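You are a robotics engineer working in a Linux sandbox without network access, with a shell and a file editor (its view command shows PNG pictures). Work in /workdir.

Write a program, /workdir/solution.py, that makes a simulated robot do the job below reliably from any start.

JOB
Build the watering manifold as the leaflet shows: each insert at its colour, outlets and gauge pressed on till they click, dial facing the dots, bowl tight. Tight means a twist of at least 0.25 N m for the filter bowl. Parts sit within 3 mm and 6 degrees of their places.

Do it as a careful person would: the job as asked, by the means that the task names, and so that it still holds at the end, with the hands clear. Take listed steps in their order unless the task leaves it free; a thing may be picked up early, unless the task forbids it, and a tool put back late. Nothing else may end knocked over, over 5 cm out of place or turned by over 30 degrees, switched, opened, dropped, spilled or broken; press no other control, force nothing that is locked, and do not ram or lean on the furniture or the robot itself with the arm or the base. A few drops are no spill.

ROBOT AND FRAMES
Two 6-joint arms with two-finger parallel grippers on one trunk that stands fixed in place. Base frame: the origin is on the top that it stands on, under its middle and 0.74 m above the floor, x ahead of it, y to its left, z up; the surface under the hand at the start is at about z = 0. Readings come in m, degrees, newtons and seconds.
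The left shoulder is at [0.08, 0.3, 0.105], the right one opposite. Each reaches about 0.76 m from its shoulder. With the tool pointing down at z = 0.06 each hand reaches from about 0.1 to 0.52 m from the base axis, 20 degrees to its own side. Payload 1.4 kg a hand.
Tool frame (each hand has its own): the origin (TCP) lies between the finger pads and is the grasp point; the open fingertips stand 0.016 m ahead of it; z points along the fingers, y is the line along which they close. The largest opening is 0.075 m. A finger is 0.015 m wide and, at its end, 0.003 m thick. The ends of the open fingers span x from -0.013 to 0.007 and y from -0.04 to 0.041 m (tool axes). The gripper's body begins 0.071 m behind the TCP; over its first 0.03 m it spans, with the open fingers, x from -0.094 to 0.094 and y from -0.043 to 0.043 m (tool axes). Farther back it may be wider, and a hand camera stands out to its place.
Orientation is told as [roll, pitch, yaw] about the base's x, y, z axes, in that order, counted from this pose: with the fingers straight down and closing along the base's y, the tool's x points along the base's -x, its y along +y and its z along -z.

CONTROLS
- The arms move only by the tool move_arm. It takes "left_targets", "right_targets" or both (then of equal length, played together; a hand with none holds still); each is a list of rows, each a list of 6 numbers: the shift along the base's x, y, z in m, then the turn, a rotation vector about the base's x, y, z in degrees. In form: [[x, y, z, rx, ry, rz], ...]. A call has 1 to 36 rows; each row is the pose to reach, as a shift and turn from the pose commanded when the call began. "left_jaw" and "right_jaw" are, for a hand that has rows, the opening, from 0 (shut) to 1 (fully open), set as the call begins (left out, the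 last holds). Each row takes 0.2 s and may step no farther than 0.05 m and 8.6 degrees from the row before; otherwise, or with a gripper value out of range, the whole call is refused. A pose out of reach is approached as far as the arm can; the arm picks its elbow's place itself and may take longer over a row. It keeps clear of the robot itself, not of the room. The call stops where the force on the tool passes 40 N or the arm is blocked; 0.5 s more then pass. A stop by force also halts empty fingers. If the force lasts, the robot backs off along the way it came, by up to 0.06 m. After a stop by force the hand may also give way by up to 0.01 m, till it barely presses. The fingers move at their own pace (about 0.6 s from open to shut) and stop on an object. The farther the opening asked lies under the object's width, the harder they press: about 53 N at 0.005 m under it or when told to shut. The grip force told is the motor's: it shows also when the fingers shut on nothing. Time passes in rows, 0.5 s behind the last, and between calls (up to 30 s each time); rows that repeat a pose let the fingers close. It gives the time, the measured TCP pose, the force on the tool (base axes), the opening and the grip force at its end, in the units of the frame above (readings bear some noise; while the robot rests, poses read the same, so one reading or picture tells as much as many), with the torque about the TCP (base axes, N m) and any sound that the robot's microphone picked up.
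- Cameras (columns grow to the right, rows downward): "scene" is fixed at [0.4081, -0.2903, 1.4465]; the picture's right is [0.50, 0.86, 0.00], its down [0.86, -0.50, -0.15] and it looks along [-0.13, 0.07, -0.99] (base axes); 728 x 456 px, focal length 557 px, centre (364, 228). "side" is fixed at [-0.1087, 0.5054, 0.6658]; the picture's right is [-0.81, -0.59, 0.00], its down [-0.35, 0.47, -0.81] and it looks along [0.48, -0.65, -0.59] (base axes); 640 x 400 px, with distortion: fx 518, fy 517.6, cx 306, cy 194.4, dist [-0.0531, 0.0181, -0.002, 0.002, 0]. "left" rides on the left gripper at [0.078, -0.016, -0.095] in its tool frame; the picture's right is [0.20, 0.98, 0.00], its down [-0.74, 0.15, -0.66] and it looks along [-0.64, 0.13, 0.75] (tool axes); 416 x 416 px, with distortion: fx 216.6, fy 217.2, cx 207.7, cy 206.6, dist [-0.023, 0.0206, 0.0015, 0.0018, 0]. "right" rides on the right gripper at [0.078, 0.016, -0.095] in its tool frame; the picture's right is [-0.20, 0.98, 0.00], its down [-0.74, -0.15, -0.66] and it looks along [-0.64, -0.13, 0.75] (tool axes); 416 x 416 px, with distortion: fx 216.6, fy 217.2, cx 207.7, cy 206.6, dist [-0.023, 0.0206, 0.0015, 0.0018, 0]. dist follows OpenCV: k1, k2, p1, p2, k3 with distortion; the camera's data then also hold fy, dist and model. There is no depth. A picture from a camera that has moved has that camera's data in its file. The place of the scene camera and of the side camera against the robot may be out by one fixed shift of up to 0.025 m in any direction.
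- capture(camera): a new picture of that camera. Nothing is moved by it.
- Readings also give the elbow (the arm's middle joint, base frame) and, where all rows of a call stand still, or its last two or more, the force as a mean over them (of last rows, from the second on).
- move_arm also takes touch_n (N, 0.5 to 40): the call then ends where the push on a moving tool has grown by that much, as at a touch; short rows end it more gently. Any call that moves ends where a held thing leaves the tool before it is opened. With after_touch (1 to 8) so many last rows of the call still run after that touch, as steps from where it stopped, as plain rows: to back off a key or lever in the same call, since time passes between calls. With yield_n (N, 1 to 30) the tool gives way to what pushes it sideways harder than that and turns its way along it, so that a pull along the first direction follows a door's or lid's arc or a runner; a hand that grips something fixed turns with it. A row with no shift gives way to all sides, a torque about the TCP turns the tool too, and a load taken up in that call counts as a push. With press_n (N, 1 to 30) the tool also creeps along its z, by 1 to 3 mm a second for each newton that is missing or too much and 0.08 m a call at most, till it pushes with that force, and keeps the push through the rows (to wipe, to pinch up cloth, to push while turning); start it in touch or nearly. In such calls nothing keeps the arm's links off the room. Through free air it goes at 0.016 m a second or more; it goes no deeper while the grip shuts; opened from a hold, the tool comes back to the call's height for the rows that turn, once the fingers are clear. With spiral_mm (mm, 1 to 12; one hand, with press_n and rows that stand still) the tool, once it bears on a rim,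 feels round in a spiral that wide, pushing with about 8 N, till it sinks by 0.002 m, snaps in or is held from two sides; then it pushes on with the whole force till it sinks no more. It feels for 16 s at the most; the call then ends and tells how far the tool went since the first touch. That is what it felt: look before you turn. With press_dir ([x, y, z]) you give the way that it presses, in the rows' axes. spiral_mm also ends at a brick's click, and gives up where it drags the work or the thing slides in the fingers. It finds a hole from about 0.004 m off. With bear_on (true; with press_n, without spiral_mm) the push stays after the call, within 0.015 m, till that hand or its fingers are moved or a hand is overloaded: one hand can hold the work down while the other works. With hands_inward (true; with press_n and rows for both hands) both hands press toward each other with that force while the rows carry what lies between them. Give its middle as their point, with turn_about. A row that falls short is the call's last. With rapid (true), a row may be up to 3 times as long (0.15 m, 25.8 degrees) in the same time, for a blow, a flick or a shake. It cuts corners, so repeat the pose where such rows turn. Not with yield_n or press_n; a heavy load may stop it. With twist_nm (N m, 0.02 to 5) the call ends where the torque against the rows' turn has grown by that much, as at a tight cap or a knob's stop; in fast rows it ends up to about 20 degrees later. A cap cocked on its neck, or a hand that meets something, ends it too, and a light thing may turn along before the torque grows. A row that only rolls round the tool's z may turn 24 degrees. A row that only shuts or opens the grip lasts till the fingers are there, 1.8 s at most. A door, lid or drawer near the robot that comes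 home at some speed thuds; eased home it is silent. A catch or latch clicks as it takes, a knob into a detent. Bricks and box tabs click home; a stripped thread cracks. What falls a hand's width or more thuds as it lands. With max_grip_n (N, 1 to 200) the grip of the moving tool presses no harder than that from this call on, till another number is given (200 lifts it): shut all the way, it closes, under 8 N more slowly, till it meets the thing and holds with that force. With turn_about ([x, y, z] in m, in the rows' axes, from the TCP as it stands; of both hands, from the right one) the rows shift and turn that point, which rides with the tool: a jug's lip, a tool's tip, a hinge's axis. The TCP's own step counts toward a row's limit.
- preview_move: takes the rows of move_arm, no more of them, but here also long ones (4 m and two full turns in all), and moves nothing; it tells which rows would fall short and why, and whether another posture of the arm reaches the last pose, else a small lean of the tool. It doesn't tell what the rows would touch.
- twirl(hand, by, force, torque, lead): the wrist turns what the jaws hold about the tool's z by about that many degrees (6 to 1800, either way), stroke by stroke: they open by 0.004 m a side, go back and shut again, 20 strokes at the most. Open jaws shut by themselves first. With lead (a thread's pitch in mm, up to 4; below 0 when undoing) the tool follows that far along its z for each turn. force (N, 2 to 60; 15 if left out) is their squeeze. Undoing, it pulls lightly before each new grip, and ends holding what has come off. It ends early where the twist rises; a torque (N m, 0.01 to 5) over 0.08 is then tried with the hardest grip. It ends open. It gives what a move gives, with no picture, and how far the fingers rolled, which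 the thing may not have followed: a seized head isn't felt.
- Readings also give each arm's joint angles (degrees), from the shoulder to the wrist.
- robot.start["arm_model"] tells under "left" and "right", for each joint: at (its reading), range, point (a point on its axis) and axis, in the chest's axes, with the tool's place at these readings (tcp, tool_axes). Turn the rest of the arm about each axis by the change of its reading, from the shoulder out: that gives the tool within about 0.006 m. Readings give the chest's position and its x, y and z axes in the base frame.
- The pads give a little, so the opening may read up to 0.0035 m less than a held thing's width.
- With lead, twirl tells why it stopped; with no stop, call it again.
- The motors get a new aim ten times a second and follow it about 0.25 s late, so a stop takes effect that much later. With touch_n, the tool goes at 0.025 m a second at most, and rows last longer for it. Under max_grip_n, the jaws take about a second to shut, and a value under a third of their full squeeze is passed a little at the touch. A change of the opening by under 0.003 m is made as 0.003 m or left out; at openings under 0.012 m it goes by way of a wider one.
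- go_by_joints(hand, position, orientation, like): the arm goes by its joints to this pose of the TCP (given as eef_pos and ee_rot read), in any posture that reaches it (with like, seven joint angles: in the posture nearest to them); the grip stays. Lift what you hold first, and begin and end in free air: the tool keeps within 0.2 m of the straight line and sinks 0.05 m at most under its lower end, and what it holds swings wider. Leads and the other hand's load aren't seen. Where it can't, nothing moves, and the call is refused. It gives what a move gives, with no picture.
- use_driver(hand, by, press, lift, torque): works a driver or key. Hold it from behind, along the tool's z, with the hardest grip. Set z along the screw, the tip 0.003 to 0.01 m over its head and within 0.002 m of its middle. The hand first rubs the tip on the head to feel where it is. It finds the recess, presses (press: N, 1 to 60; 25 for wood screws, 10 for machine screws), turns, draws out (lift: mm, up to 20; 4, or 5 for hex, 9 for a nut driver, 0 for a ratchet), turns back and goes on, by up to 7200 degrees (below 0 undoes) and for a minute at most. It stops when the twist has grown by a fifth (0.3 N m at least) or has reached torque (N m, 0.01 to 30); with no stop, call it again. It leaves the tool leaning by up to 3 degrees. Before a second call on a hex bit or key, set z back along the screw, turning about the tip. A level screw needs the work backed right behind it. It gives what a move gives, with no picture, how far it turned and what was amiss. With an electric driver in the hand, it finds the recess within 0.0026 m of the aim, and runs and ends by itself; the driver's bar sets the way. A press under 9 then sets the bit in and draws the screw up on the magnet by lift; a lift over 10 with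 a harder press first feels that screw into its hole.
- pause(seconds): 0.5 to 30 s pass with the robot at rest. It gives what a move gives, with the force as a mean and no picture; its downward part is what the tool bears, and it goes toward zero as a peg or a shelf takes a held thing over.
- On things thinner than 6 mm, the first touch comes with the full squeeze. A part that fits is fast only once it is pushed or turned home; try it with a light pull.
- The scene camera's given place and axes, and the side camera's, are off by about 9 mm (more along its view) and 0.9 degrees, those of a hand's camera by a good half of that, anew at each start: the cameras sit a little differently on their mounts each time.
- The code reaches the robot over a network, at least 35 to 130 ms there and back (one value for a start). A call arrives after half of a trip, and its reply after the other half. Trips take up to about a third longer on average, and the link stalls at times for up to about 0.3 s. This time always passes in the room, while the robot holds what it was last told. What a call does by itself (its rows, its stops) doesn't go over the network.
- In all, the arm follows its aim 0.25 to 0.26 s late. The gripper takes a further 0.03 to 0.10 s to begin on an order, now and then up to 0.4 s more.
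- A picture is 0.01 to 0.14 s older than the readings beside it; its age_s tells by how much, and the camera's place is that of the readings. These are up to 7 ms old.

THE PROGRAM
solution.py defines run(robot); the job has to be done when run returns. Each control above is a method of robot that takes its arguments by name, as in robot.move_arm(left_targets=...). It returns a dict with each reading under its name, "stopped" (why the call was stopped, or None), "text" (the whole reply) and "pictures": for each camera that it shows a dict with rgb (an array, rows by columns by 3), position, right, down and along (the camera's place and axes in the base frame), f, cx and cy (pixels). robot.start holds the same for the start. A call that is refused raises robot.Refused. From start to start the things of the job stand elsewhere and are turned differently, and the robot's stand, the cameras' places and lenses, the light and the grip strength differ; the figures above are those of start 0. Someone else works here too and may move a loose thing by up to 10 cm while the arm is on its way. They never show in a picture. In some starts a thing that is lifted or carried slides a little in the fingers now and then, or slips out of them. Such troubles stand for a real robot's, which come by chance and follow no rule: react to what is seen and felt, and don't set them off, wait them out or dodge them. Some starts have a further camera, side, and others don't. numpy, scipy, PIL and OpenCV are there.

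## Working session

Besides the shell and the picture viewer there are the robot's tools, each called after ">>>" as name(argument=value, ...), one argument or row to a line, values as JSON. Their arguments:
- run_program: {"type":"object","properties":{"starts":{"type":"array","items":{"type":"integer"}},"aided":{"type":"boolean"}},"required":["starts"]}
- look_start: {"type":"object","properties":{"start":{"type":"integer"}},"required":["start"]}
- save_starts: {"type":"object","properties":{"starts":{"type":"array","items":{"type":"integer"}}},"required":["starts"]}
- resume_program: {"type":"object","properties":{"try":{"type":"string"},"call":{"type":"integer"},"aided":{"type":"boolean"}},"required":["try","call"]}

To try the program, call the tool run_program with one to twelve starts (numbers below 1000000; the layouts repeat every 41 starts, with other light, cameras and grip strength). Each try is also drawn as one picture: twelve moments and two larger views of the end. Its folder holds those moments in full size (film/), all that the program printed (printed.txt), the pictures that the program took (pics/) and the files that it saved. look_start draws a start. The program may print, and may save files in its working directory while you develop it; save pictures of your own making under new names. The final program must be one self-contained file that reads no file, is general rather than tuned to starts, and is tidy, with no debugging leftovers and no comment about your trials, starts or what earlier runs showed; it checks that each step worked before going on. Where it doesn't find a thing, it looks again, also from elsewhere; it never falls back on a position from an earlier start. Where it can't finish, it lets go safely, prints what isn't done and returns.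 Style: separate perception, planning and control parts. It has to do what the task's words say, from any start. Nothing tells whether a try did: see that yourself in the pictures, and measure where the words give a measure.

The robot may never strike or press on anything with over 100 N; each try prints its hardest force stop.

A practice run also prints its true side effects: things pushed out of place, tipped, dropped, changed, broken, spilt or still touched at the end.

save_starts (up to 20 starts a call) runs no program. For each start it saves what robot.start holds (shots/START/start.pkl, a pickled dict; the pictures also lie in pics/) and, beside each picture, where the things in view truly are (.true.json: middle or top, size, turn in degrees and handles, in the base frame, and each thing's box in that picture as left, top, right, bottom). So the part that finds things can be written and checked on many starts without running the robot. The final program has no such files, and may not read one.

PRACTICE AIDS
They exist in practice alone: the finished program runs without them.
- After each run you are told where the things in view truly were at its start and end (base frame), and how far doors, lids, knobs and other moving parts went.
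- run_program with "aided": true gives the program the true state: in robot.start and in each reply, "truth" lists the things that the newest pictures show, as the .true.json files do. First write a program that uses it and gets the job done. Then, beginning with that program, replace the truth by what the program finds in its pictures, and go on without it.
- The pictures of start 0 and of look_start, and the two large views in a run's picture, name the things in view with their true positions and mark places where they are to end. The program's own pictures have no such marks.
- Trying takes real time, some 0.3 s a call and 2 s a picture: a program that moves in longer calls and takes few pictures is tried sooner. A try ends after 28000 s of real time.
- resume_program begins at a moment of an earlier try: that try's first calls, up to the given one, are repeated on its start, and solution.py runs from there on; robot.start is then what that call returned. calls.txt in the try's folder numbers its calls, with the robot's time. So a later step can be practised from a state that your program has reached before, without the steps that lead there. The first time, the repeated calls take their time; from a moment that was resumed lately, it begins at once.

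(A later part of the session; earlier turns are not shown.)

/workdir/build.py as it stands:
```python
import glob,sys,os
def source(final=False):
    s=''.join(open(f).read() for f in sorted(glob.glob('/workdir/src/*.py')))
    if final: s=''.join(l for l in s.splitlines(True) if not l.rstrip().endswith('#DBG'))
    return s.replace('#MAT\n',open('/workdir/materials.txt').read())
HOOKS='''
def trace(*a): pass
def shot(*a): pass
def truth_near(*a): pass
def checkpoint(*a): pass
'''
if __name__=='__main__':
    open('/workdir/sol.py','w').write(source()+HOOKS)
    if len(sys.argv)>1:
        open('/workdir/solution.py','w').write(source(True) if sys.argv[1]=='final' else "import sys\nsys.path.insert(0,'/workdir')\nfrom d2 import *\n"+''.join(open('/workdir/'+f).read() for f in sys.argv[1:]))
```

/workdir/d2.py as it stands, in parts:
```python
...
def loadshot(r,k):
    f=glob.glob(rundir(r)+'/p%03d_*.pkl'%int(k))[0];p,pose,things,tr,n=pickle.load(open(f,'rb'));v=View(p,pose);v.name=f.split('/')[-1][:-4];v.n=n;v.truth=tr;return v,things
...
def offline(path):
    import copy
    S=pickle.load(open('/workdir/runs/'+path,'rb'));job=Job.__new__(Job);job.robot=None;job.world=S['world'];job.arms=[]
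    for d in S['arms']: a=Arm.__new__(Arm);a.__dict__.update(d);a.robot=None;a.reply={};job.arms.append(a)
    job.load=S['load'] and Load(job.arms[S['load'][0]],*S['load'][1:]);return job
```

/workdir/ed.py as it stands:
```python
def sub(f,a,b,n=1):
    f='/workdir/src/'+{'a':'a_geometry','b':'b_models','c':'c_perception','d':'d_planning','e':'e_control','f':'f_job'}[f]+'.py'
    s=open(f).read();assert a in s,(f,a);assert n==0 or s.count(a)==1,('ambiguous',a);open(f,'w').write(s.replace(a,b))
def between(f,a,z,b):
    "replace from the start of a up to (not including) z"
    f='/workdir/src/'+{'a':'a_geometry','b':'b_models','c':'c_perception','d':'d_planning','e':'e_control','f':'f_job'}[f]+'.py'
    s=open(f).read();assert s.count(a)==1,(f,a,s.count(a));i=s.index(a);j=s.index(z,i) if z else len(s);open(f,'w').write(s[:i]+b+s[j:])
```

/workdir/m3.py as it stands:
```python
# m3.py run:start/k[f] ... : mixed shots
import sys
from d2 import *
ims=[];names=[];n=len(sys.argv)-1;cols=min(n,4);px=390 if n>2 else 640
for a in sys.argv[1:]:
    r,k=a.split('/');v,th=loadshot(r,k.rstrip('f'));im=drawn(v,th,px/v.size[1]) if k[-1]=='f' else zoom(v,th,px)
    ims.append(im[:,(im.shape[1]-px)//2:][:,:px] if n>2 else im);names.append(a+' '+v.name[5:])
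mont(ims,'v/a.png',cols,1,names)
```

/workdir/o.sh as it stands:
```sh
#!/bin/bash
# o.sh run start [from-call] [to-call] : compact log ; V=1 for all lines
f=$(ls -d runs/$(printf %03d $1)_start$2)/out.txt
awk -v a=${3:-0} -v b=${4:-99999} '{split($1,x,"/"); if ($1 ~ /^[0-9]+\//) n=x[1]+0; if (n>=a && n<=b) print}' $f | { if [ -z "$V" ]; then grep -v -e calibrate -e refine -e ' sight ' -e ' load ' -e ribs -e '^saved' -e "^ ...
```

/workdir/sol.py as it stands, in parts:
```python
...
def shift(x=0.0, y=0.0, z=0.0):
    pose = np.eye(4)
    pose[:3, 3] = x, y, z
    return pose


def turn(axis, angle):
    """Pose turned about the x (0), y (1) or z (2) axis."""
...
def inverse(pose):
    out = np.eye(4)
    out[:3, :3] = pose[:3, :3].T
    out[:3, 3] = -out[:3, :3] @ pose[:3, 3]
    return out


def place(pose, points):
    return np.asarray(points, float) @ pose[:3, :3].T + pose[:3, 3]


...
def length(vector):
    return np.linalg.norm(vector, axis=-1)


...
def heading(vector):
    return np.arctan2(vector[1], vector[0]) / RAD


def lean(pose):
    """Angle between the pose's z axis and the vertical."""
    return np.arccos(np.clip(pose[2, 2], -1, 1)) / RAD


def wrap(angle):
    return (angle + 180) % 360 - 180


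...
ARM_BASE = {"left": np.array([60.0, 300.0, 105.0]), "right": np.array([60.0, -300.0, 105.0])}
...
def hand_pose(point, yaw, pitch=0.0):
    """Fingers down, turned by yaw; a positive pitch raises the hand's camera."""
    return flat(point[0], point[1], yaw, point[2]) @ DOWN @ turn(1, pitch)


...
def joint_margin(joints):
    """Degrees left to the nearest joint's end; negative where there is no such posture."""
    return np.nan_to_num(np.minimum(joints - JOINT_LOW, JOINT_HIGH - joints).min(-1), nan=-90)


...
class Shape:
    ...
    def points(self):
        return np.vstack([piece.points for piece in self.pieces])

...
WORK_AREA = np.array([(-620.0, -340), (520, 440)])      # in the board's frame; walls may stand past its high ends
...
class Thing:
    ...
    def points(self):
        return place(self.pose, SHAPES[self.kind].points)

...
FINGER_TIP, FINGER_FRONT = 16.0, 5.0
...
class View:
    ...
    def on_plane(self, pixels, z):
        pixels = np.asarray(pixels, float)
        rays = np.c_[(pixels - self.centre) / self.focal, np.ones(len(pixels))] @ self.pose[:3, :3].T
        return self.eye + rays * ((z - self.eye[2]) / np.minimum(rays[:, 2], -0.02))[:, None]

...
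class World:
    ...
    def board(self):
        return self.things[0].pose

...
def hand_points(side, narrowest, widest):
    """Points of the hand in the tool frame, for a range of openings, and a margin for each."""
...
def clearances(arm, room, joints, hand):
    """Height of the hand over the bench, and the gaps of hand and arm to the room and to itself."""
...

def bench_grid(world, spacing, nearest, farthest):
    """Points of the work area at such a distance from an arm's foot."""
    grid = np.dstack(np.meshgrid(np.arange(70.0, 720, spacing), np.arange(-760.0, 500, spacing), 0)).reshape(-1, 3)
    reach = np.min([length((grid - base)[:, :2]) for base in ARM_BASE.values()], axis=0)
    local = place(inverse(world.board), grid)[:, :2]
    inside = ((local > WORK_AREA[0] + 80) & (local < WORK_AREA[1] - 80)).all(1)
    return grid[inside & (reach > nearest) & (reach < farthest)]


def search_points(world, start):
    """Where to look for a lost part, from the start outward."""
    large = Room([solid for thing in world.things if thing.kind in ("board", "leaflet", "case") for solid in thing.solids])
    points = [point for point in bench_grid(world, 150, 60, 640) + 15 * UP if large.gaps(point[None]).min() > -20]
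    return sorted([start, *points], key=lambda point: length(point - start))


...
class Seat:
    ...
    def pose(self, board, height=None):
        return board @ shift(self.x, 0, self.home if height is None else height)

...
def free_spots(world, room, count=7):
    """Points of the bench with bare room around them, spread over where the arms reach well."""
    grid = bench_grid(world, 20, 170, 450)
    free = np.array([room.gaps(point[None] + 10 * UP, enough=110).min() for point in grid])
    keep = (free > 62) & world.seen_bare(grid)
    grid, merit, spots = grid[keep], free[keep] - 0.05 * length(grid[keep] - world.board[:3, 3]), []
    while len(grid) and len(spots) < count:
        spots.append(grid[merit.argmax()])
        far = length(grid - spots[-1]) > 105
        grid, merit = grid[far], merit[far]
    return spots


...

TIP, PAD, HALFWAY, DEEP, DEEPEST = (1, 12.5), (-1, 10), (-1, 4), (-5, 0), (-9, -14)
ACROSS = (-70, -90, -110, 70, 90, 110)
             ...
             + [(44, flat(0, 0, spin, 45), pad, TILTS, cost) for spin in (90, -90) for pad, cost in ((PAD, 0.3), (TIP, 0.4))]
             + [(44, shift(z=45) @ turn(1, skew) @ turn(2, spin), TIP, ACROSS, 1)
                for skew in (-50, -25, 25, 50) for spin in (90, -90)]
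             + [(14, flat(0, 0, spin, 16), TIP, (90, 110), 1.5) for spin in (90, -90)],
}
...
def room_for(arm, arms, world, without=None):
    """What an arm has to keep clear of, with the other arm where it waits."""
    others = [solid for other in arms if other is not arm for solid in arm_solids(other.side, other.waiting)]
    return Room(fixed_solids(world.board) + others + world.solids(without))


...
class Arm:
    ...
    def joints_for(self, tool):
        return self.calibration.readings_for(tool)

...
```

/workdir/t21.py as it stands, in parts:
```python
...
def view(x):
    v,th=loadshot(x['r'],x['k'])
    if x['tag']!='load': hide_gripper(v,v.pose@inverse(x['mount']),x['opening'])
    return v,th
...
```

```bash
cd /workdir; grep -a -l "held thing left" runs/02[89]_*/out.txt runs/03*/out.txt | tr '\n' ' '; grep -n "^class \|^def \|WORK_AREA" src/c_perception.py | cut -c1-110 | tr '\n' ';' | cut -c1-3500; echo; sed -n '/^class World/,$p' src/c_perception.py; grep -n -A6 "^WORK_AREA\|^MAST\|^JOINT_LOW" src/*.py | cut -c1-200
```

```text
runs/032_start15/out.txt runs/033_start114/out.txt 15:def evidence_tables():;32:def told_camera(picture):;40:def sample(image, pixels, border=None):;48:def fill_hull(image, pixels, value):;53:class View:;136:def visible_pieces(shape, pose, eye):;147:def match(view, shape, poses, reach, cell, ranked=True):;183:def agreement(view, shape, pose):;196:def stands_out(view, shape, pose):;203:def draw(view, shape, pose):;214:class Edges:;226:def scan_lines(view, points, normals, reach):;231:def strongest(points, normals, steps, strength, reach, gate=1.0, due=1.0):;242:def marked_edges(view, points, tangents, outward, contrast, reach):;255:def leaving(view, material, lines):;263:def shape_edges(view, shape, pose, reach):;299:def spread(shifts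, turns, axes=np.eye(4)):;306:class Fit:;313:def fit_pose(view, find_edges, pose, prior, pivot, reaches=(3, 2.5, 2, 2), expected=None, swell=1e-3):;343:def fit_shape(view, shape, pose, prior, **options):;350:def board_marks():;385:def board_edges(view, pose, reach, mounted=()):;415:def hide_finger(view, tool, sign, opening, margin):;420:def hide_gripper(view, tool, opening):;426:def view_of_load(view, tool, opening):;434:def finger_marks(opening):;448:def find_camera_mount(pictures, nominal, opening):;470:def find_board(view):;479:def sight_board(view, board, mounted, pivot, doubt):;494:def sight_uprights(view, board):;504:class Calibration:;565:def hide_arm(view, side, joints, margin):;579:def hide_grey(view, blocks):;589:def hide_robot(view, postures, margin):;596:def hide_surroundings(view, board):;600:    view.fresh[rows, columns] = ((ground > WORK_AREA[0]) & (ground < WORK_AREA[1])).all(1);605:def find_large(view, kind, board):;617:def outline(view, points, margin):;625:def grown(mask):;629:def explain_leaflet(view, leaflet, margin):;638:def explain(view, thing, margin):;663:def blobs(view, kind, area, count):;677:def stances(kind):;694:def tops_under(point, things, margin):;706:def sockets(kind, things):;717:def rests_on_wood(view, point):;723:class Sighting:;728:def sight_thing(view, kind, point, things):;762:def sight_again(view, thing):;768:def is_there(view, thing):;773:def best_reading(view, things, known, close):;783:def find_things(view, wanted, known, area, close):;822:def is_propped(thing):;828:def oddness(thing):;836:def ribs_uppermost(view, pose):;850:def facing(view, pose):;855:def dial_as_seen(view, pose):;867:def fit_propped(view, shape, pose, floor):;877:def fit_resting(view, shape, pose, props):;889:def refine(view, thing, known):;905:def refit(view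, shape, pose, prior, starts, poor=0.7, good=0.0):;920:def sight_load(view, kind, tool, hold):;927:def sight_placed(view, part):;934:def bears_out(view, part, fit):;940:def cross_check(view, thing):;952:def sight_seated(view, kind, home):;961:class World:;

class World:
    """What is known to be on the bench. A part that is in a hand is not in it."""

    def __init__(self, board):
        self.things = [Thing("board", board)]
        self.overviews = []
        self.phantoms = []          # what an overview seemed to show, but close pictures didn't

    @property
    def board(self):
        return self.things[0].pose

    def loose(self, kind):
        return [thing for thing in self.things if thing.kind == kind and not thing.mounted]

    def mounted(self):
        """The points of each mounted part, in the board's frame."""
        return [place(inverse(self.board), thing.points) for thing in self.things if thing.mounted]

    def solids(self, without=None):
        return [solid for thing in self.things if thing is not without for solid in thing.solids]

    def unblocked(self, view, part):
        """The view with those parts hidden that stand between the eye and this one."""
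        sights = np.linspace(part.points[::8], view.eye, 40).reshape(-1, 3)
        for thing in self.things:
            beside = thing.kind in PARTS and length((thing.middle - part.middle)[:2]) > 20
            if beside and Room(thing.solids).gaps(sights).min() < 0:
                view = view.without(thing.points)
        return view

    def forget(self, thing):
        self.things = [other for other in self.things if other is not thing]

    def doubt(self, thing):
        """Forgets a thing that close pictures didn't show, and keeps the overview from finding it again."""
        self.forget(thing)
        if thing.grain > SHARP:
            self.phantoms.append(thing)

    def move(self, pose):
        for thing in self.things + self.overviews:
            thing.pose = pose @ thing.pose

    def survey(self, view):
        """Takes in a picture of the whole bench."""
        explain(view, self.things[0], 1)
        for kind in LARGE:
            thing = find_large(view, kind, self.board)
            if thing is not None:
                self.things = [other for other in self.things if other.kind != kind] + [thing]
                explain(view, thing, 8)
        for thing in self.phantoms:
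            explain(view, thing, 3)
        self.observe(view, place(self.board, (50, 50, 0)), 620, close=False)
        for kind in TELLTALES:
            for surplus in self.loose(kind)[:-max(self.missing(kind), 1)]:
                self.forget(surplus)
        self.overviews = [*self.overviews[-3:], view]

    def seen_bare(self, points):
        """Whether the latest overview that shows the bench around each point has nothing unknown there."""
        bare = np.zeros(len(points), bool)
        for view in self.overviews:
            shown, cluttered = (sample(cv2.blur(mask.astype(np.float32), (25, 25)), view.project(points), 0)
                                for mask in (view.open, ~view.bare() * view.fresh))
            bare = (bare | (shown > 0.95)) & (cluttered < 0.05)
        return bare

    def missing(self, kind):
        """How many things of a kind are loose, here or in a hand."""
        return PARTS.get(kind, 1) - sum(thing.mounted and thing.kind == kind for thing in self.things)

    def observe(self, view, centre, reach, close=True):
        """Takes in what a picture shows within reach of the centre."""
        area, margin = (centre[:2] - reach, centre[:2] + reach), 5 if close else 2
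        hide_surroundings(view, self.board)
        for thing in self.things:
            if thing.mounted or thing.kind not in TELLTALES:
                explain(view, thing, margin)
        self.things = [thing for thing in self.things if not self.has_gone(view, thing)]
        for thing in self.things:
            if close and view.sees(thing.points).mean() < 0.5 and length(thing.middle - centre) > 30:
                explain(view, thing, margin)
        for kinds in (("strip", "holder"), (*PARTS, "rest")):
            for thing in find_things(view, {kind: self.missing(kind) for kind in kinds}, self.things, area, close):
                self.merge(thing)
            for thing in self.things:
                if thing.kind in kinds:
                    explain(view, thing, margin)

    def has_gone(self, view, thing):
        """Whether the picture plainly shows that a loose thing is not where it was."""
        if thing.mounted or thing.kind not in TELLTALES or not view.sees(thing.middle)[0]:
            return False
        pixel = length(thing.middle - view.eye) / view.focal[0]
        sight = np.linspace(thing.middle, view.eye, 60)[1:]
        if pixel > 1.5 * thing.grain + 1 or Room(self.solids(thing)).gaps(sight).min() < 5:
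            return False
        _, pose = match(view, thing.shape, [thing.pose], 4 + 4 * max(pixel, thing.grain), max(pixel, 1))[0]
        return agreement(view, thing.shape, thing.pose)[1] > 0.7 and not is_there(view, Thing(thing.kind, pose, thing.sunk))

    def merge(self, thing):
        """Adds a sighting, unless a sharper one of the same thing is known."""
        apart = {old: length((old.middle - thing.middle)[:2]) for old in self.loose(thing.kind)}
        if not any(old.grain < 0.6 * thing.grain and way < 5 * thing.grain for old, way in apart.items()):
            same = max(22, np.ptp(thing.shape.points[:, 0]) / 3)
            self.things = [old for old in self.things if apart.get(old, np.inf) > same] + [thing]
src/a_geometry.py:124:JOINT_LOW = np.array([-148.0, -88, 2, -88, -88, -118])
src/a_geometry.py-125-JOINT_HIGH = np.array([148.0, 118, 149, 88, 88, 118])      # a tighter elbow brings the hand too near the shoulder
src/a_geometry.py-126-
src/a_geometry.py-127-
src/a_geometry.py-128-def hand_pose(point, yaw, pitch=0.0):
src/a_geometry.py-129-    """Fingers down, turned by yaw; a positive pitch raises the hand's camera."""
src/a_geometry.py-130-    return flat(point[0], point[1], yaw, point[2]) @ DOWN @ turn(1, pitch)
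--
src/b_models.py:157:MAST = np.linspace((0, 0, 0), (-125, 0, 640), 9)
src/b_models.py:158:WORK_AREA = np.array([(-620.0, -340), (520, 440)])      # in the board's frame; walls may stand past its high ends
src/b_models.py-159-LARGE = ("leaflet", "case", "hose")
src/b_models.py-160-PEGS = (*COLOURS, "screen", "gauge")        # parts that go into a hole
src/b_models.py-161-PARTS = {**dict.fromkeys(COLOURS, 1), "outlet": 5, "ring": 1, "screen": 1, "bowl": 1, "gauge": 1}
src/b_models.py-162-
src/b_models.py-163-
src/b_models.py-164-@dataclass(eq=False)
```

```bash
cd /workdir; V=1 ./o.sh 33 114 922 975 | cut -c1-200; ./py m3.py 33:114/136f 33:114/137f
```

```text
922/1269s SETBACK the right arm was stopped in row 7 (right hand): the held thing left the tool; the commanded pose is now the measured one 
932/1289s refine gauge [90.3 -394.4 33.3] lean 0 0 False 25 0.236
932/1289s refine gauge [63.7 -386.8 17.3] lean 67 67 False 26 0.277
932/1289s dial -0.789 0.0035812722
932/1289s refine gauge [60.9 -371.8 9.8] lean 90 90 False 19.2 0.218
935/1293s refine gauge [92.2 -393.6 33.3] lean 0 0 False 22 0.216
935/1293s refine gauge [65.6 -388.8 17.3] lean 67 67 False 27 0.297
935/1293s dial -0.612 0.0038395252
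935/1293s refine gauge [127 -298.5 33.3] lean 0 0 False 8.6 0.16
941/1302s refine holder [448.9 -415.5 11.] lean 0 0 False 40 0.58
944/1306s refine gauge [69.2 -226.7 17.3] lean 67 67 False 23 0.217
944/1306s refine gauge [97 -357.2 33.3] lean 0 0 False 31 0.348
944/1306s refine gauge [71.5 -369.1 17.3] lean 67 67 False 21.6 0.415
950/1315s refine strip [437.8 -333.8 9.] lean 0 0 False 79 0.725
953/1319s refine holder [444.8 -354.2 11.] lean 0 0 False 7 0.0787
953/1319s refine holder [444.8 -412.6 11.] lean 0 0 False 12 0.1
956/1324s refine gauge [93.3 -207.4 33.3] lean 0 0 False 19.8 0.243
956/1324s dial -0.826 0.002418888
956/1324s refine gauge [72.3 -217.7 9.8] lean 90 90 False 11.7 0.105
962/1335s refine strip [443.4 -336.9 9.] lean 0 0 False 78 0.987
962/1335s refine strip [441 -333.7 9.1] lean 0 0 False 78 0.987
965/1340s refine strip [437.7 -335 9.] lean 0 0 False 46 0.958
965/1340s refine holder [444.3 -123.4 11.] lean 0 0 False 64 0.533
965/1340s refine holder [444.8 -124 10.9] lean 0 0 False 60 0.5
965/1340s refine holder [444.8 -124 10.9] lean 0 0 False 60 0.5
965/1340s refine holder [444.3 -123.4 11.] lean 0 0 False 64 0.533
965/1340s refine holder [444.8 -124 10.9] lean 0 0 False 60 0.5
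965/1340s refine holder [444.8 -124 10.9] lean 0 0 False 60 0.5
968/1344s refine holder [444.6 -120.8 11.] lean 0 0 False 79 0.658
968/1344s refine holder [444.8 -123.1 10.9] lean 0 0 False 105 0.875
974/1356s refine rest [233.6 77.8 5.5] lean 0 0 False 87 0.916
```

View /workdir/v/a.png

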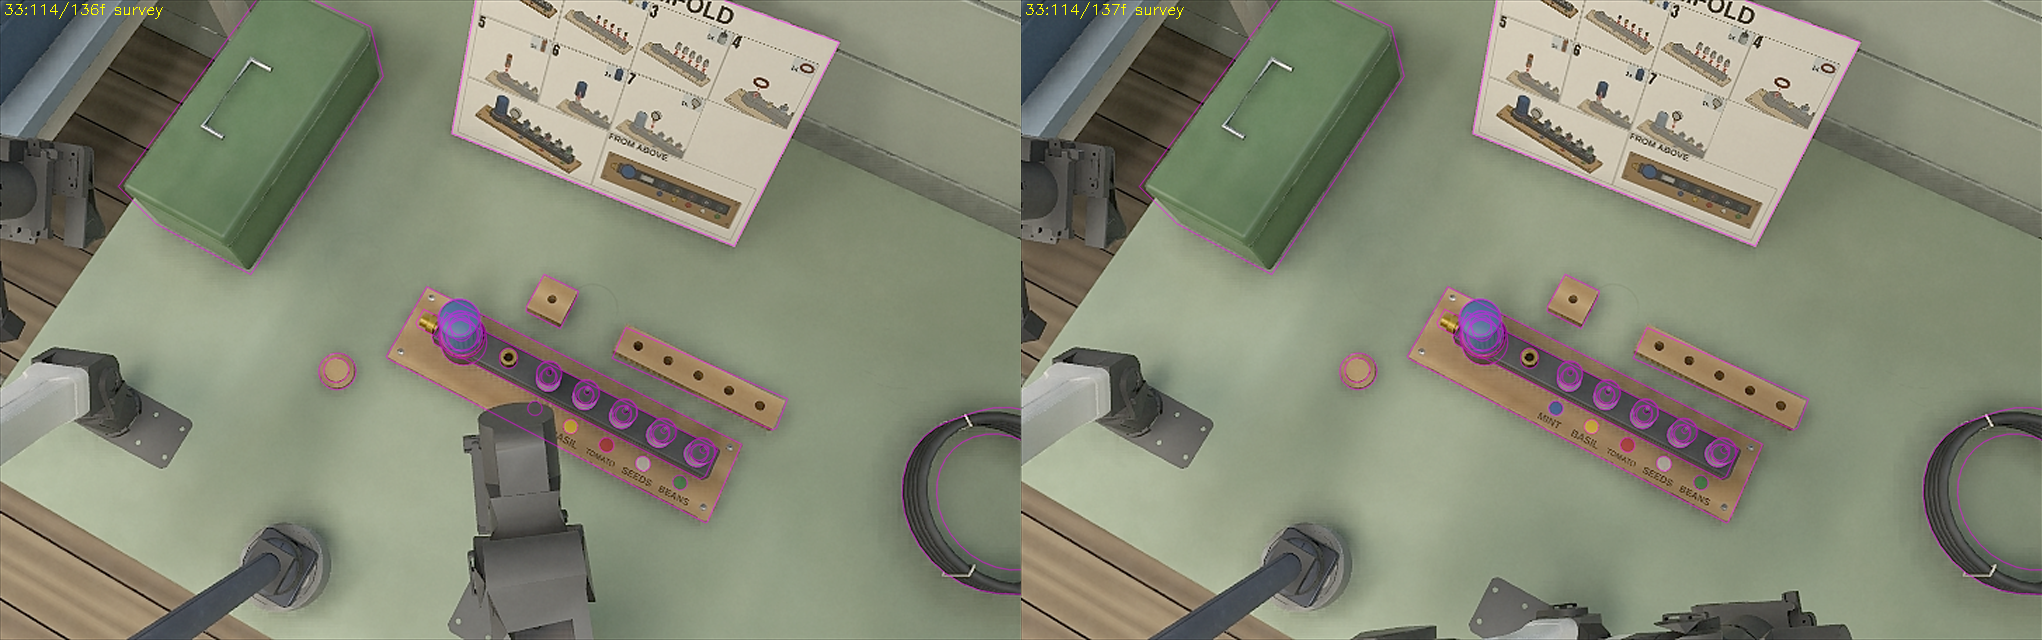

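```bash
cd /workdir; grep -a -B6 -A3 "held thing left" runs/032_start15/out.txt | cut -c1-180 | head -24; ./py m3.py 33:125/117f 33:125/118f 33:125/121f; sed -n 596,604p src/c_perception.py
```

```text
499/706s pregrasp [-0.8 -2.6  0.7 -0.2  0.5 -0.5] 107 1
499/706s    agreement (2.4504406 1.0299907)
502/709s reached [0. 0.] [ 0.5  0.3  1.8 -0.4  0.2  0.2] [-1.4  1.4  1.2]
503/711s gripped 28.1
506/713s load [-0.1  0.5  0.2  0.4  0.7  0.6] 85 0.833 28.1
506/713s deliver 8.64 ((r -132 90) (r 54 0))
    # 507 move_arm {'stopped': 'stopped in row 33 (right hand): the held thing left the tool; the commanded pose is now the measured one'}
outlet at the green dot: the right arm was stopped in row 33 (right hand): the held thing left the tool; the commanded pose is now the measured one
507/723s SETBACK the right arm was stopped in row 33 (right hand): the held thing left the tool; the commanded pose is now the measured one 
517/745s    refine outlet [ 229.2 -583.    14.8] lean 90 90 False 83 0.532
517/745s fetch [ 230.3 -582.9   14.8] 90 4.14 ((r 46 0)) [-22.6   0.   30.8] 43
521/753s pregrasp [ 0.2  0.4 -0.3  0.2 -0.4  0.5] 109 0.932
def hide_surroundings(view, board):
    """Leaves out what lies beyond the work area."""
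    rows, columns = np.nonzero(view.fresh)
    ground = place(inverse(board), view.on_plane(np.c_[columns, rows], 20))[:, :2]
    view.fresh[rows, columns] = ((ground > WORK_AREA[0]) & (ground < WORK_AREA[1])).all(1)


# ----- Finding the things on the bench. -----
```

View /workdir/v/a.png

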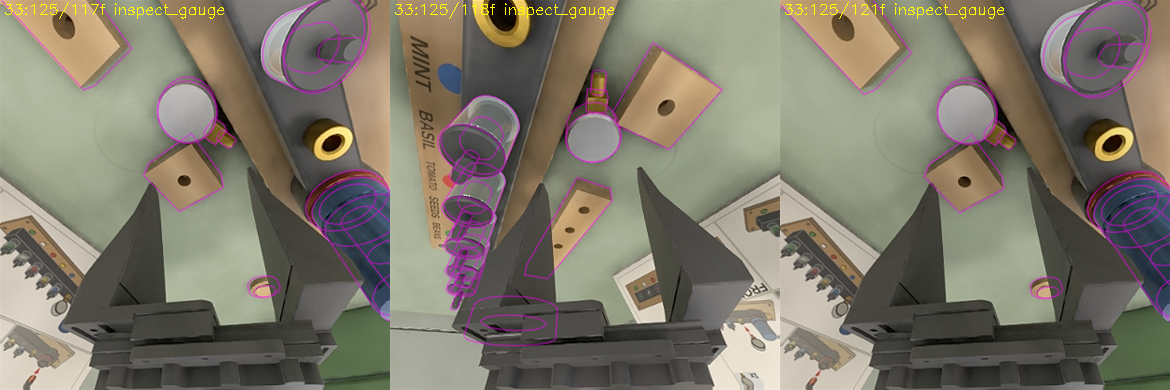

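```bash
cd /workdir; cat > t29.py <<'E'
import sys
from d2 import *
import sol
job=offline('033_start125/state_filter_bowl.pkl');v,th=loadshot('33:125',117);w=job.world;w.things=th
g=[t for t in th if t.kind=='gauge'][0];print(g.middle,lean(g.pose),heading(g.pose[:,2]),heading(w.board[:,0]),place(inverse(w.board),g.middle))
for t in th:
    if t.kind in('holder','strip'):print(t.kind,place(inverse(w.board),t.middle),heading(t.pose[:,0])-heading(w.board[:,0]))
arm=job.arms[0];room=room_for(arm,job.arms,w,g);c=place(g.pose,(0,0,45));res=[]
for yaw in range(-180,180,8):
  for pitch in(-40,-30,-20,-10,0,10,20,30):
    for ztip in(2,8,13):
        tool=hand_pose(np.r_[c[:2],ztip],yaw,pitch)@shift(z=-FINGER_TIP)
        q=arm.joints_for(tool)
        if joint_margin(q)<1.5: continue
        h,gaps=clearances(arm,room,q,hand_points('right',44,51))
        res.append((gaps.min(),h,yaw,wrap(yaw-heading(g.pose[:,2])),pitch,ztip))
res.sort(reverse=True)
for r in res[:40]:print(np.array(r))
E
./py t29.py; sed -n '/^class Solid/,/^class Thing/p' src/b_models.py | head -70; grep -n -A14 '"gauge": ' src/b_models.py | head -50
```

```text
[ 419.91 -259.01    9.52] 89.88831782846808 -69.8872282963317 -90.0494758312904 [-111.34   64.09    9.52]
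strip [63.21 98.6   9.09] 180.36020258221032
holder [-143.96  102.81   10.91] 90.75088402737222
[  4.85   9.61  20.    89.89 -20.    13.  ]
[  3.5    4.61  20.    89.89 -20.     8.  ]
[  3.21  10.78  28.    97.89 -10.    13.  ]
[  2.4    9.61  28.    97.89 -20.    13.  ]
[  2.37   8.5    4.    73.89 -30.    13.  ]
[  2.32   9.61  12.    81.89 -20.    13.  ]
[  2.25  10.78  20.    89.89 -10.    13.  ]
[ 1.3  12.   28.   97.89  0.   13.  ]
[  1.19  10.78  44.   113.89  10.    13.  ]
[  1.18  10.78  36.   105.89  10.    13.  ]
[  1.16   5.78  28.    97.89 -10.     8.  ]
[  1.09   9.61   4.    73.89 -20.    13.  ]
[  0.98   8.5   12.    81.89 -30.    13.  ]
[ 0.79 12.   20.   89.89  0.   13.  ]
[  0.65  12.    36.   105.89   0.    13.  ]
[  0.61  10.78  52.   121.89  10.    13.  ]
[  0.54   4.61  12.    81.89 -20.     8.  ]
[  0.4   10.78  36.   105.89 -10.    13.  ]
[  0.31   4.61  28.    97.89 -20.     8.  ]
[  0.3    9.61  36.   105.89 -20.    13.  ]
[  0.07   5.78  20.    89.89 -10.     8.  ]
[ -0.    12.   -76.    -6.11   0.    13.  ]
[ -0.    12.    44.   113.89   0.    13.  ]
[ -0.    12.    76.   145.89   0.    13.  ]
[ -0.    12.    52.   121.89   0.    13.  ]
[ -0.    12.    68.   137.89   0.    13.  ]
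[ -0.    12.    60.   129.89   0.    13.  ]
[ -0.04  10.78  60.   129.89  10.    13.  ]
[ -0.22  12.    92.   161.89   0.    13.  ]
[ -0.23   7.    36.   105.89   0.     8.  ]
[ -0.33  -0.22  28.    97.89 -10.     2.  ]
[ -0.4   12.   -84.   -14.11   0.    13.  ]
[ -0.41   3.5    4.    73.89 -30.     8.  ]
[ -0.44  -2.5    4.    73.89 -30.     2.  ]
[ -0.46  12.    84.   153.89   0.    13.  ]
[ -0.55   3.5   12.    81.89 -30.     8.  ]
[ -0.56  12.   -68.     1.89   0.    13.  ]
[ -0.56   5.78  36.   105.89 -10.     8.  ]
[ -0.58  -1.39  20.    89.89 -20.     2.  ]
[ -0.65  10.78  12.    81.89 -10.    13.  ]
class Solid:
    """A box, or an upright cylinder, for keeping clear of."""
    pose: np.ndarray
    half: np.ndarray
    is_round: bool = False


class Room:
    """The solids that an arm has to keep clear of."""

    def __init__(self, solids):
        poses = np.array([solid.pose for solid in solids])
        self.axes, self.centres = poses[:, :3, :3], poses[:, :3, 3]
        self.half = np.array([solid.half for solid in solids], float)
        self.is_round = np.array([solid.is_round for solid in solids])
        self.extent = (np.abs(self.axes) @ self.half[..., None])[..., 0]

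    def gaps(self, points, margins=0.0, enough=25.0):
        """The least gap between the points and each solid that is near them."""
        low, high = ((points.T - margins).min(1) - enough, (points.T + margins).max(1) + enough)
        near = ((self.centres + self.extent > low) & (self.centres - self.extent < high)).all(1)
        local = np.abs((points - self.centres[near, None]) @ self.axes[near])
        is_round = self.is_round[near]
        local[is_round, :, 0] = np.hypot(local[is_round, :, 0], local[is_round, :, 1])
        local[is_round, :, 1] = -1e3
        beyond = local - self.half[near, None]
        distance = length(np.maximum(beyond, 0)) + np.minimum(beyond.max(2), 0)
        return np.r_[(distance - margins).min(1), enough]


@dataclass
class Shape:
    """Pieces stacked along z, with the foot at z = 0."""
    pieces: list = field(default_factory=list)
    solids: list = field(default_factory=list)

    def drum(self, material, radius, low, high, bevel=0.0, x=0.0):
        rings = [(radius, low + bevel), (radius, high - bevel)]
        rings += [(radius - bevel, low), (radius - bevel, high)] if bevel else []
        points = np.vstack([circle(r, z, x=x) for r, z in rings])
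        self.pieces.append(Piece(material, points, (low + high) / 2))
        half = np.array([radius, radius, (high - low) / 2])
        self.solids.append(Solid(shift(x, 0, (low + high) / 2), half, True))
        return self

    def block(self, material, low, high):
        low, high = np.array(low, float), np.array(high, float)
        self.pieces.append(Piece(material, corners(low, high), (low[2] + high[2]) / 2))
        self.solids.append(Solid(shift(*(low + high) / 2), (high - low) / 2))
        return self

    def face(self, material, points, normal=UP):
        """Paints a flat patch on the piece that was added last."""
        self.pieces.append(Piece(material, points, self.pieces[-1].level, np.array(normal, float)))
        return self

    def points(self):
        return np.vstack([piece.points for piece in self.pieces])

    def middle(self):
        return (self.points.min(0) + self.points.max(0)) / 2


# ----- The manifold. Its frame lies on the bench under the middle port; x runs from the
# filter head along the ports, and the dots are on the -y side. -----

COLOURS = ("blue", "yellow", "red", "white", "green")
PORT_X = (-100.0, -50.0, 0.0, 50.0, 100.0)
147:    "gauge": gauge_shape(),
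148-    "rest": Shape().drum("wood", 23, 0, 8).face("wood", circle(16, 11)),
149-    "strip": Shape().block("wood", (-110, -20, 0), (110, 20, 18)),
150-    "holder": Shape().block("wood", (-25, -25, 0), (25, 25, 22)),
151-    "case": case_shape(),
152-    "leaflet": leaflet_shape(),
153-    "hose": Shape().drum("dark", 107, 0, 63).face("hollow", circle(80, 32)),
154-}
155-
156-STRIP_FLOOR, HOLDER_FLOOR, RING_REST = 6.0, 9.0, 8.0
157-MAST = np.linspace((0, 0, 0), (-125, 0, 640), 9)
158-WORK_AREA = np.array([(-620.0, -340), (520, 440)])      # in the board's frame; walls may stand past its high ends
159-LARGE = ("leaflet", "case", "hose")
160-PEGS = (*COLOURS, "screen", "gauge")        # parts that go into a hole
161:PARTS = {**dict.fromkeys(COLOURS, 1), "outlet": 5, "ring": 1, "screen": 1, "bowl": 1, "gauge": 1}
162-
163-
164-@dataclass(eq=False)
165-class Thing:
166-    kind: str
167-    pose: np.ndarray
168-    sunk: bool = False          # its stem is in a hole
169-    mounted: bool = False
170-    grain: float = 1.0          # size of a pixel on it when it was last seen
171-    share: float = 0.0          # of its edges that were found then
172-    rivals: tuple = ()          # all readings that the picture allowed then
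173-
174-    @property
175-    def shape(self):
```

```bash
cd /workdir; cp -r src src_bak33; cat > /tmp/e.py <<'E'
from ed import *
sub('d','''TIP, PAD, HALFWAY, DEEP, DEEPEST = (1, 12.5), (-1, 10), (-1, 4), (-5, 0), (-9, -14)''','''SHALLOW, TIP, PAD, HALFWAY, DEEP, DEEPEST = (0, 19), (1, 12.5), (-1, 10), (-1, 4), (-5, 0), (-9, -14)''')
sub('d','''             + [(44, shift(z=45) @ turn(1, skew) @ turn(2, spin), TIP, ACROSS, 1)
                for skew in (-50, -25, 25, 50) for spin in (90, -90)]
''','''             + [(44, shift(z=45) @ turn(1, skew) @ turn(2, spin), pad, tilts, cost)
                for skew in (-50, -25, 0, 25, 50) for spin in (90, -90)
                for pad, tilts, cost in ((TIP, ACROSS, 1), (SHALLOW, (-80, -90, -100, 80, 90, 100), 2))]
''')
sub('c','''    ground = place(inverse(board), view.on_plane(np.c_[columns, rows], 20))[:, :2]
    view.fresh[rows, columns] = ((ground > WORK_AREA[0]) & (ground < WORK_AREA[1])).all(1)''','''    view.fresh[rows, columns] = within_work_area(board, view.on_plane(np.c_[columns, rows], 20)) > 0''')
sub('c','''def hide_surroundings(view, board):''','''def within_work_area(board, points):
    """How far each point lies inside the work area."""
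    local = place(inverse(board), points)[:, :2]
    return np.c_[local - WORK_AREA[0], WORK_AREA[1] - local, points[:, 0] - BENCH_EDGE].min(1)


def hide_surroundings(view, board):''')
sub('b','''WORK_AREA = np.array([(-620.0, -340), (520, 440)])      # in the board's frame; walls may stand past its high ends''','''WORK_AREA = np.array([(-620.0, -600), (520, 440)])      # in the board's frame; walls may stand past its high ends
BENCH_EDGE = -40.0                                      # x behind the robot's feet''')
sub('d','''def bench_grid(world, spacing, nearest, farthest):
    """Points of the work area at such a distance from an arm's foot."""
    grid = np.dstack(np.meshgrid(np.arange(70.0, 720, spacing), np.arange(-760.0, 500, spacing), 0)).reshape(-1, 3)
    reach = np.min([length((grid - base)[:, :2]) for base in ARM_BASE.values()], axis=0)
    local = place(inverse(world.board), grid)[:, :2]
    inside = ((local > WORK_AREA[0] + 80) & (local < WORK_AREA[1] - 80)).all(1)
    return grid[inside & (reach > nearest) & (reach < farthest)]
''','''def bench_grid(world, spacing, nearest, farthest, border):
    """Points of the work area, less a border, at such a distance from an arm's foot."""
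    grid = np.dstack(np.meshgrid(np.arange(10.0, 720, spacing), np.arange(-760.0, 500, spacing), 0)).reshape(-1, 3)
    reach = np.min([length((grid - base)[:, :2]) for base in ARM_BASE.values()], axis=0)
    return grid[(within_work_area(world.board, grid) > border) & (reach > nearest) & (reach < farthest)]
''')
sub('d','bench_grid(world, 150, 60, 640)','bench_grid(world, 150, 60, 640, 40)')
sub('d','''    grid = bench_grid(world, 20, 170, 450)
''','''    grid = bench_grid(world, 20, 170, 450, 120)
''')
E
./py /tmp/e.py; python3 build.py; cat t10.py; python3 - <<'E'
import json,numpy as np
for k in range(41):
    t=json.load(open(f'/workdir/shots/{k}/pics/000_scene.true.json'))['things']
    b=[x for x in t if 'manifold' in x['name'] or 'board' in x['name']]
    print(k,[(np.round(np.array(x['centre'][:2])*1000).tolist(),x.get('yaw')) for x in b][:1],end='; ')
E
```

```text
# planner feasibility on truth-corrected worlds
from d2 import *
import sys
W=pickle.load(open('worlds.pkl','rb'))
class FArm:
    def __init__(s,side):
        s.side=side;s.calibration=Calibration(side,np.eye(4));s.reluctance=0 if side=='right' else 2.5;s.joints=s.waiting=folded(-30 if side=='right' else 0)
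    def joints_for(s,T): return s.calibration.readings_for(T)
def one(k):
    w=W[k];w.overviews=[w.overview];arms=[FArm('right'),FArm('left')];out=[];t0=time.time()
    for seat in sum(leaflet_steps(),[]):
        parts=w.loose(seat.kind)
        if parts:
            plans=[(plan_part(p,seat,arms,w),p) for p in parts[:1]];tr,p=min(plans,key=lambda x:x[0].cost if x[0] else 999)
            if tr is None or tr.cost>7 or len(tr.chain)>1: out.append('%s:%s'%(seat.kind,'NONE@%s'%p.middle.round() if tr is None else '%.0f '%tr.cost+'>'.join('%s%d%s'%(a,t,'_' if l>45 else '') for a,t,l in tr.chain)))
            w.things.remove(p)
        w.things.append(Thing(seat.kind,seat.pose(w.board),mounted=True))
    print(k,'%.0fs'%(time.time()-t0),' | '.join(out),flush=True)
if __name__=='__main__':
    from multiprocessing import Pool
    Pool(2).map(one,list(map(int,sys.argv[1:])) or range(41),1)
0 []; 1 []; 2 []; 3 []; 4 []; 5 []; 6 []; 7 []; 8 []; 9 []; 10 []; 11 []; 12 []; 13 []; 14 []; 15 []; 16 []; 17 []; 18 []; 19 []; 20 []; 21 []; 22 []; 23 []; 24 []; 25 []; 26 []; 27 []; 28 []; 29 []; 30 []; 31 []; 32 []; 33 []; 34 []; 35 []; 36 []; 37 []; 38 []; 39 []; 40 []; 
```

```bash
cd /workdir; grep -l "worlds.pkl" *.py; cat t9.py 2>/dev/null | head -40; python3 -c "
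import json;t=json.load(open('shots/2/pics/000_scene.true.json'))['things']
for x in t[:30]:print({k:v for k,v in x.items() if k not in('box',)})" | cut -c1-220; time ./py t10.py 0 2 5 26
```

```text
t10.py
t8.py
t9.py
from d2 import *
W=pickle.load(open('worlds.pkl','rb'));R={};ims=[]
mast=Shape().drum('dark',50,0,20).drum('dark',30,20,70).drum('dark',22,70,250)
for k in range(41):
    w=W[k];v=w.overview;v.open[:]=1;B=w.board
    for t in truth(k): R.setdefault(KIND.get(t['name'],t['name']) if KIND.get(t['name']) not in COLOURS else 'insert',[]).append(place(inverse(B),np.array(t['centre'])*1000))
    L=[t for t in w.things if t.kind=='leaflet'][0].pose
    s,P=match(v,mast,[flat(0,0,0)],130,3)[0]
    g=np.dstack(np.meshgrid(np.arange(-600,1100,4.),np.arange(-1100,700,4.),0));u=v.project(g[:,::1]);
    ev=sample(v.evidence('bench'),u,-3);im=sample(v.rgb,u,0)[...,::-1].astype(np.uint8).copy()
    m=cv2.morphologyEx((ev>-.5).astype(np.uint8),cv2.MORPH_OPEN,np.ones((7,7)));im[m>0]=(im[m>0]*.6+(0,100,0))
    ims.append(np.ascontiguousarray(im.transpose(1,0,2)[::-1,::-1]))
    print(k,'board',B[:2,3].round(),round(heading(B[:,0])),'leaf',L[:2,3].round(),round(heading(L[:,0])),'mast',P[:2,3].round(),round(s),'cam',v.eye.round(),[t['centre'][:2] for t in truth(k) if t['name']=='tool case'])
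for k,a in R.items(): print(k,np.min(a,0).round(),np.max(a,0).round())
mont(ims[:24],'v/a.png',6,.6,list(range(24)))
{'name': 'blue flow insert', 'centre': [0.532, -0.516, 0.014], 'size': [0.017, 0.017, 0.028], 'yaw': 53.0, 'tilt': 0, 'foot_top_z': [0.0, 0.028]}
{'name': 'yellow flow insert', 'centre': [0.503, -0.275, 0.014], 'size': [0.017, 0.017, 0.028], 'yaw': 163.0, 'tilt': 0, 'foot_top_z': [0.0, 0.028]}
{'name': 'red flow insert', 'centre': [0.431, -0.588, 0.014], 'size': [0.017, 0.017, 0.028], 'yaw': 25.0, 'tilt': 0, 'foot_top_z': [0.0, 0.028]}
{'name': 'white flow insert', 'centre': [0.393, -0.546, 0.014], 'size': [0.017, 0.017, 0.028], 'yaw': 28.0, 'tilt': 0, 'foot_top_z': [0.0, 0.028]}
{'name': 'green flow insert', 'centre': [0.508, -0.435, 0.014], 'size': [0.017, 0.017, 0.028], 'yaw': -160.0, 'tilt': 0, 'foot_top_z': [0.0, 0.028]}
{'name': 'filter screen', 'centre': [0.2, -0.161, 0.035], 'size': [0.024, 0.024, 0.07], 'yaw': 29.0, 'tilt': 0, 'foot_top_z': [0.0, 0.07]}
{'name': 'seal ring', 'centre': [0.462, -0.001, 0.011], 'size': [0.056, 0.056, 0.006], 'yaw': -99.0, 'tilt': 0, 'foot_top_z': [0.008, 0.014]}
{'name': 'barbed outlet', 'centre': [0.248, -0.516, 0.027], 'size': [0.03, 0.03, 0.053], 'yaw': -75.0, 'tilt': 0, 'foot_top_z': [0.0, 0.053]}
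{'name': 'barbed outlet', 'centre': [0.241, -0.62, 0.015], 'size': [0.03, 0.03, 0.053], 'yaw': -56.0, 'tilt': 90, 'foot_top_z': [0.0, 0.03]}
{'name': 'barbed outlet', 'centre': [0.347, -0.539, 0.016], 'size': [0.03, 0.03, 0.053], 'yaw': -84.0, 'tilt': 88, 'foot_top_z': [0.0, 0.031]}
{'name': 'barbed outlet', 'centre': [0.407, -0.648, 0.015], 'size': [0.03, 0.03, 0.053], 'yaw': 45.0, 'tilt': 90, 'foot_top_z': [0.0, 0.03]}
{'name': 'barbed outlet', 'centre': [0.54, -0.576, 0.015], 'size': [0.03, 0.03, 0.053], 'yaw': -98.0, 'tilt': 90, 'foot_top_z': [0.0, 0.03]}
{'name': 'filter bowl', 'centre': [0.435, -0.091, 0.025], 'size': [0.051, 0.051, 0.077], 'yaw': 150.0, 'tilt': 91, 'foot_top_z': [-0.001, 0.051]}
{'name': 'pressure gauge', 'centre': [0.406, -0.264, 0.01], 'size': [0.044, 0.02, 0.067], 'yaw': 21.0, 'tilt': 90, 'foot_top_z': [0.0, 0.02]}
{'name': 'tool case', 'centre': [0.47, 0.22, 0.058], 'size': [0.344, 0.154, 0.115], 'yaw': 179.0, 'tilt': 0, 'foot_top_z': [0.0, 0.115]}
{'name': 'insert strip', 'centre': [0.44, -0.44, 0.009], 'size': [0.22, 0.04, 0.018], 'yaw': -90.0, 'tilt': 0, 'foot_top_z': [0.0, 0.018]}
2 12s outlet:9 r90_>r40 | bowl:11 r-110_>r-50>r-12 | gauge:20 r90_>r-58>r-24
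0 22s outlet:9 r-122_>r40 | outlet:10 r70_>r40 | outlet:10 r-90_>r-58 | outlet:9 r-90_>r40 | bowl:7 r54>r-24 | gauge:NONE@[ 601. -211.   10.]
5 11s bowl:11 r-141_>r-58>r-12 | gauge:22 r80_>r-58>r-24
26 18s outlet:10 r-90_>r-58 | outlet:10 r54_>r40 | bowl:7 r54>r-12 | gauge:20 r-90_>r-58>r-24
real	0m40.750s
user	1m2.693s
sys	0m0.825s
```

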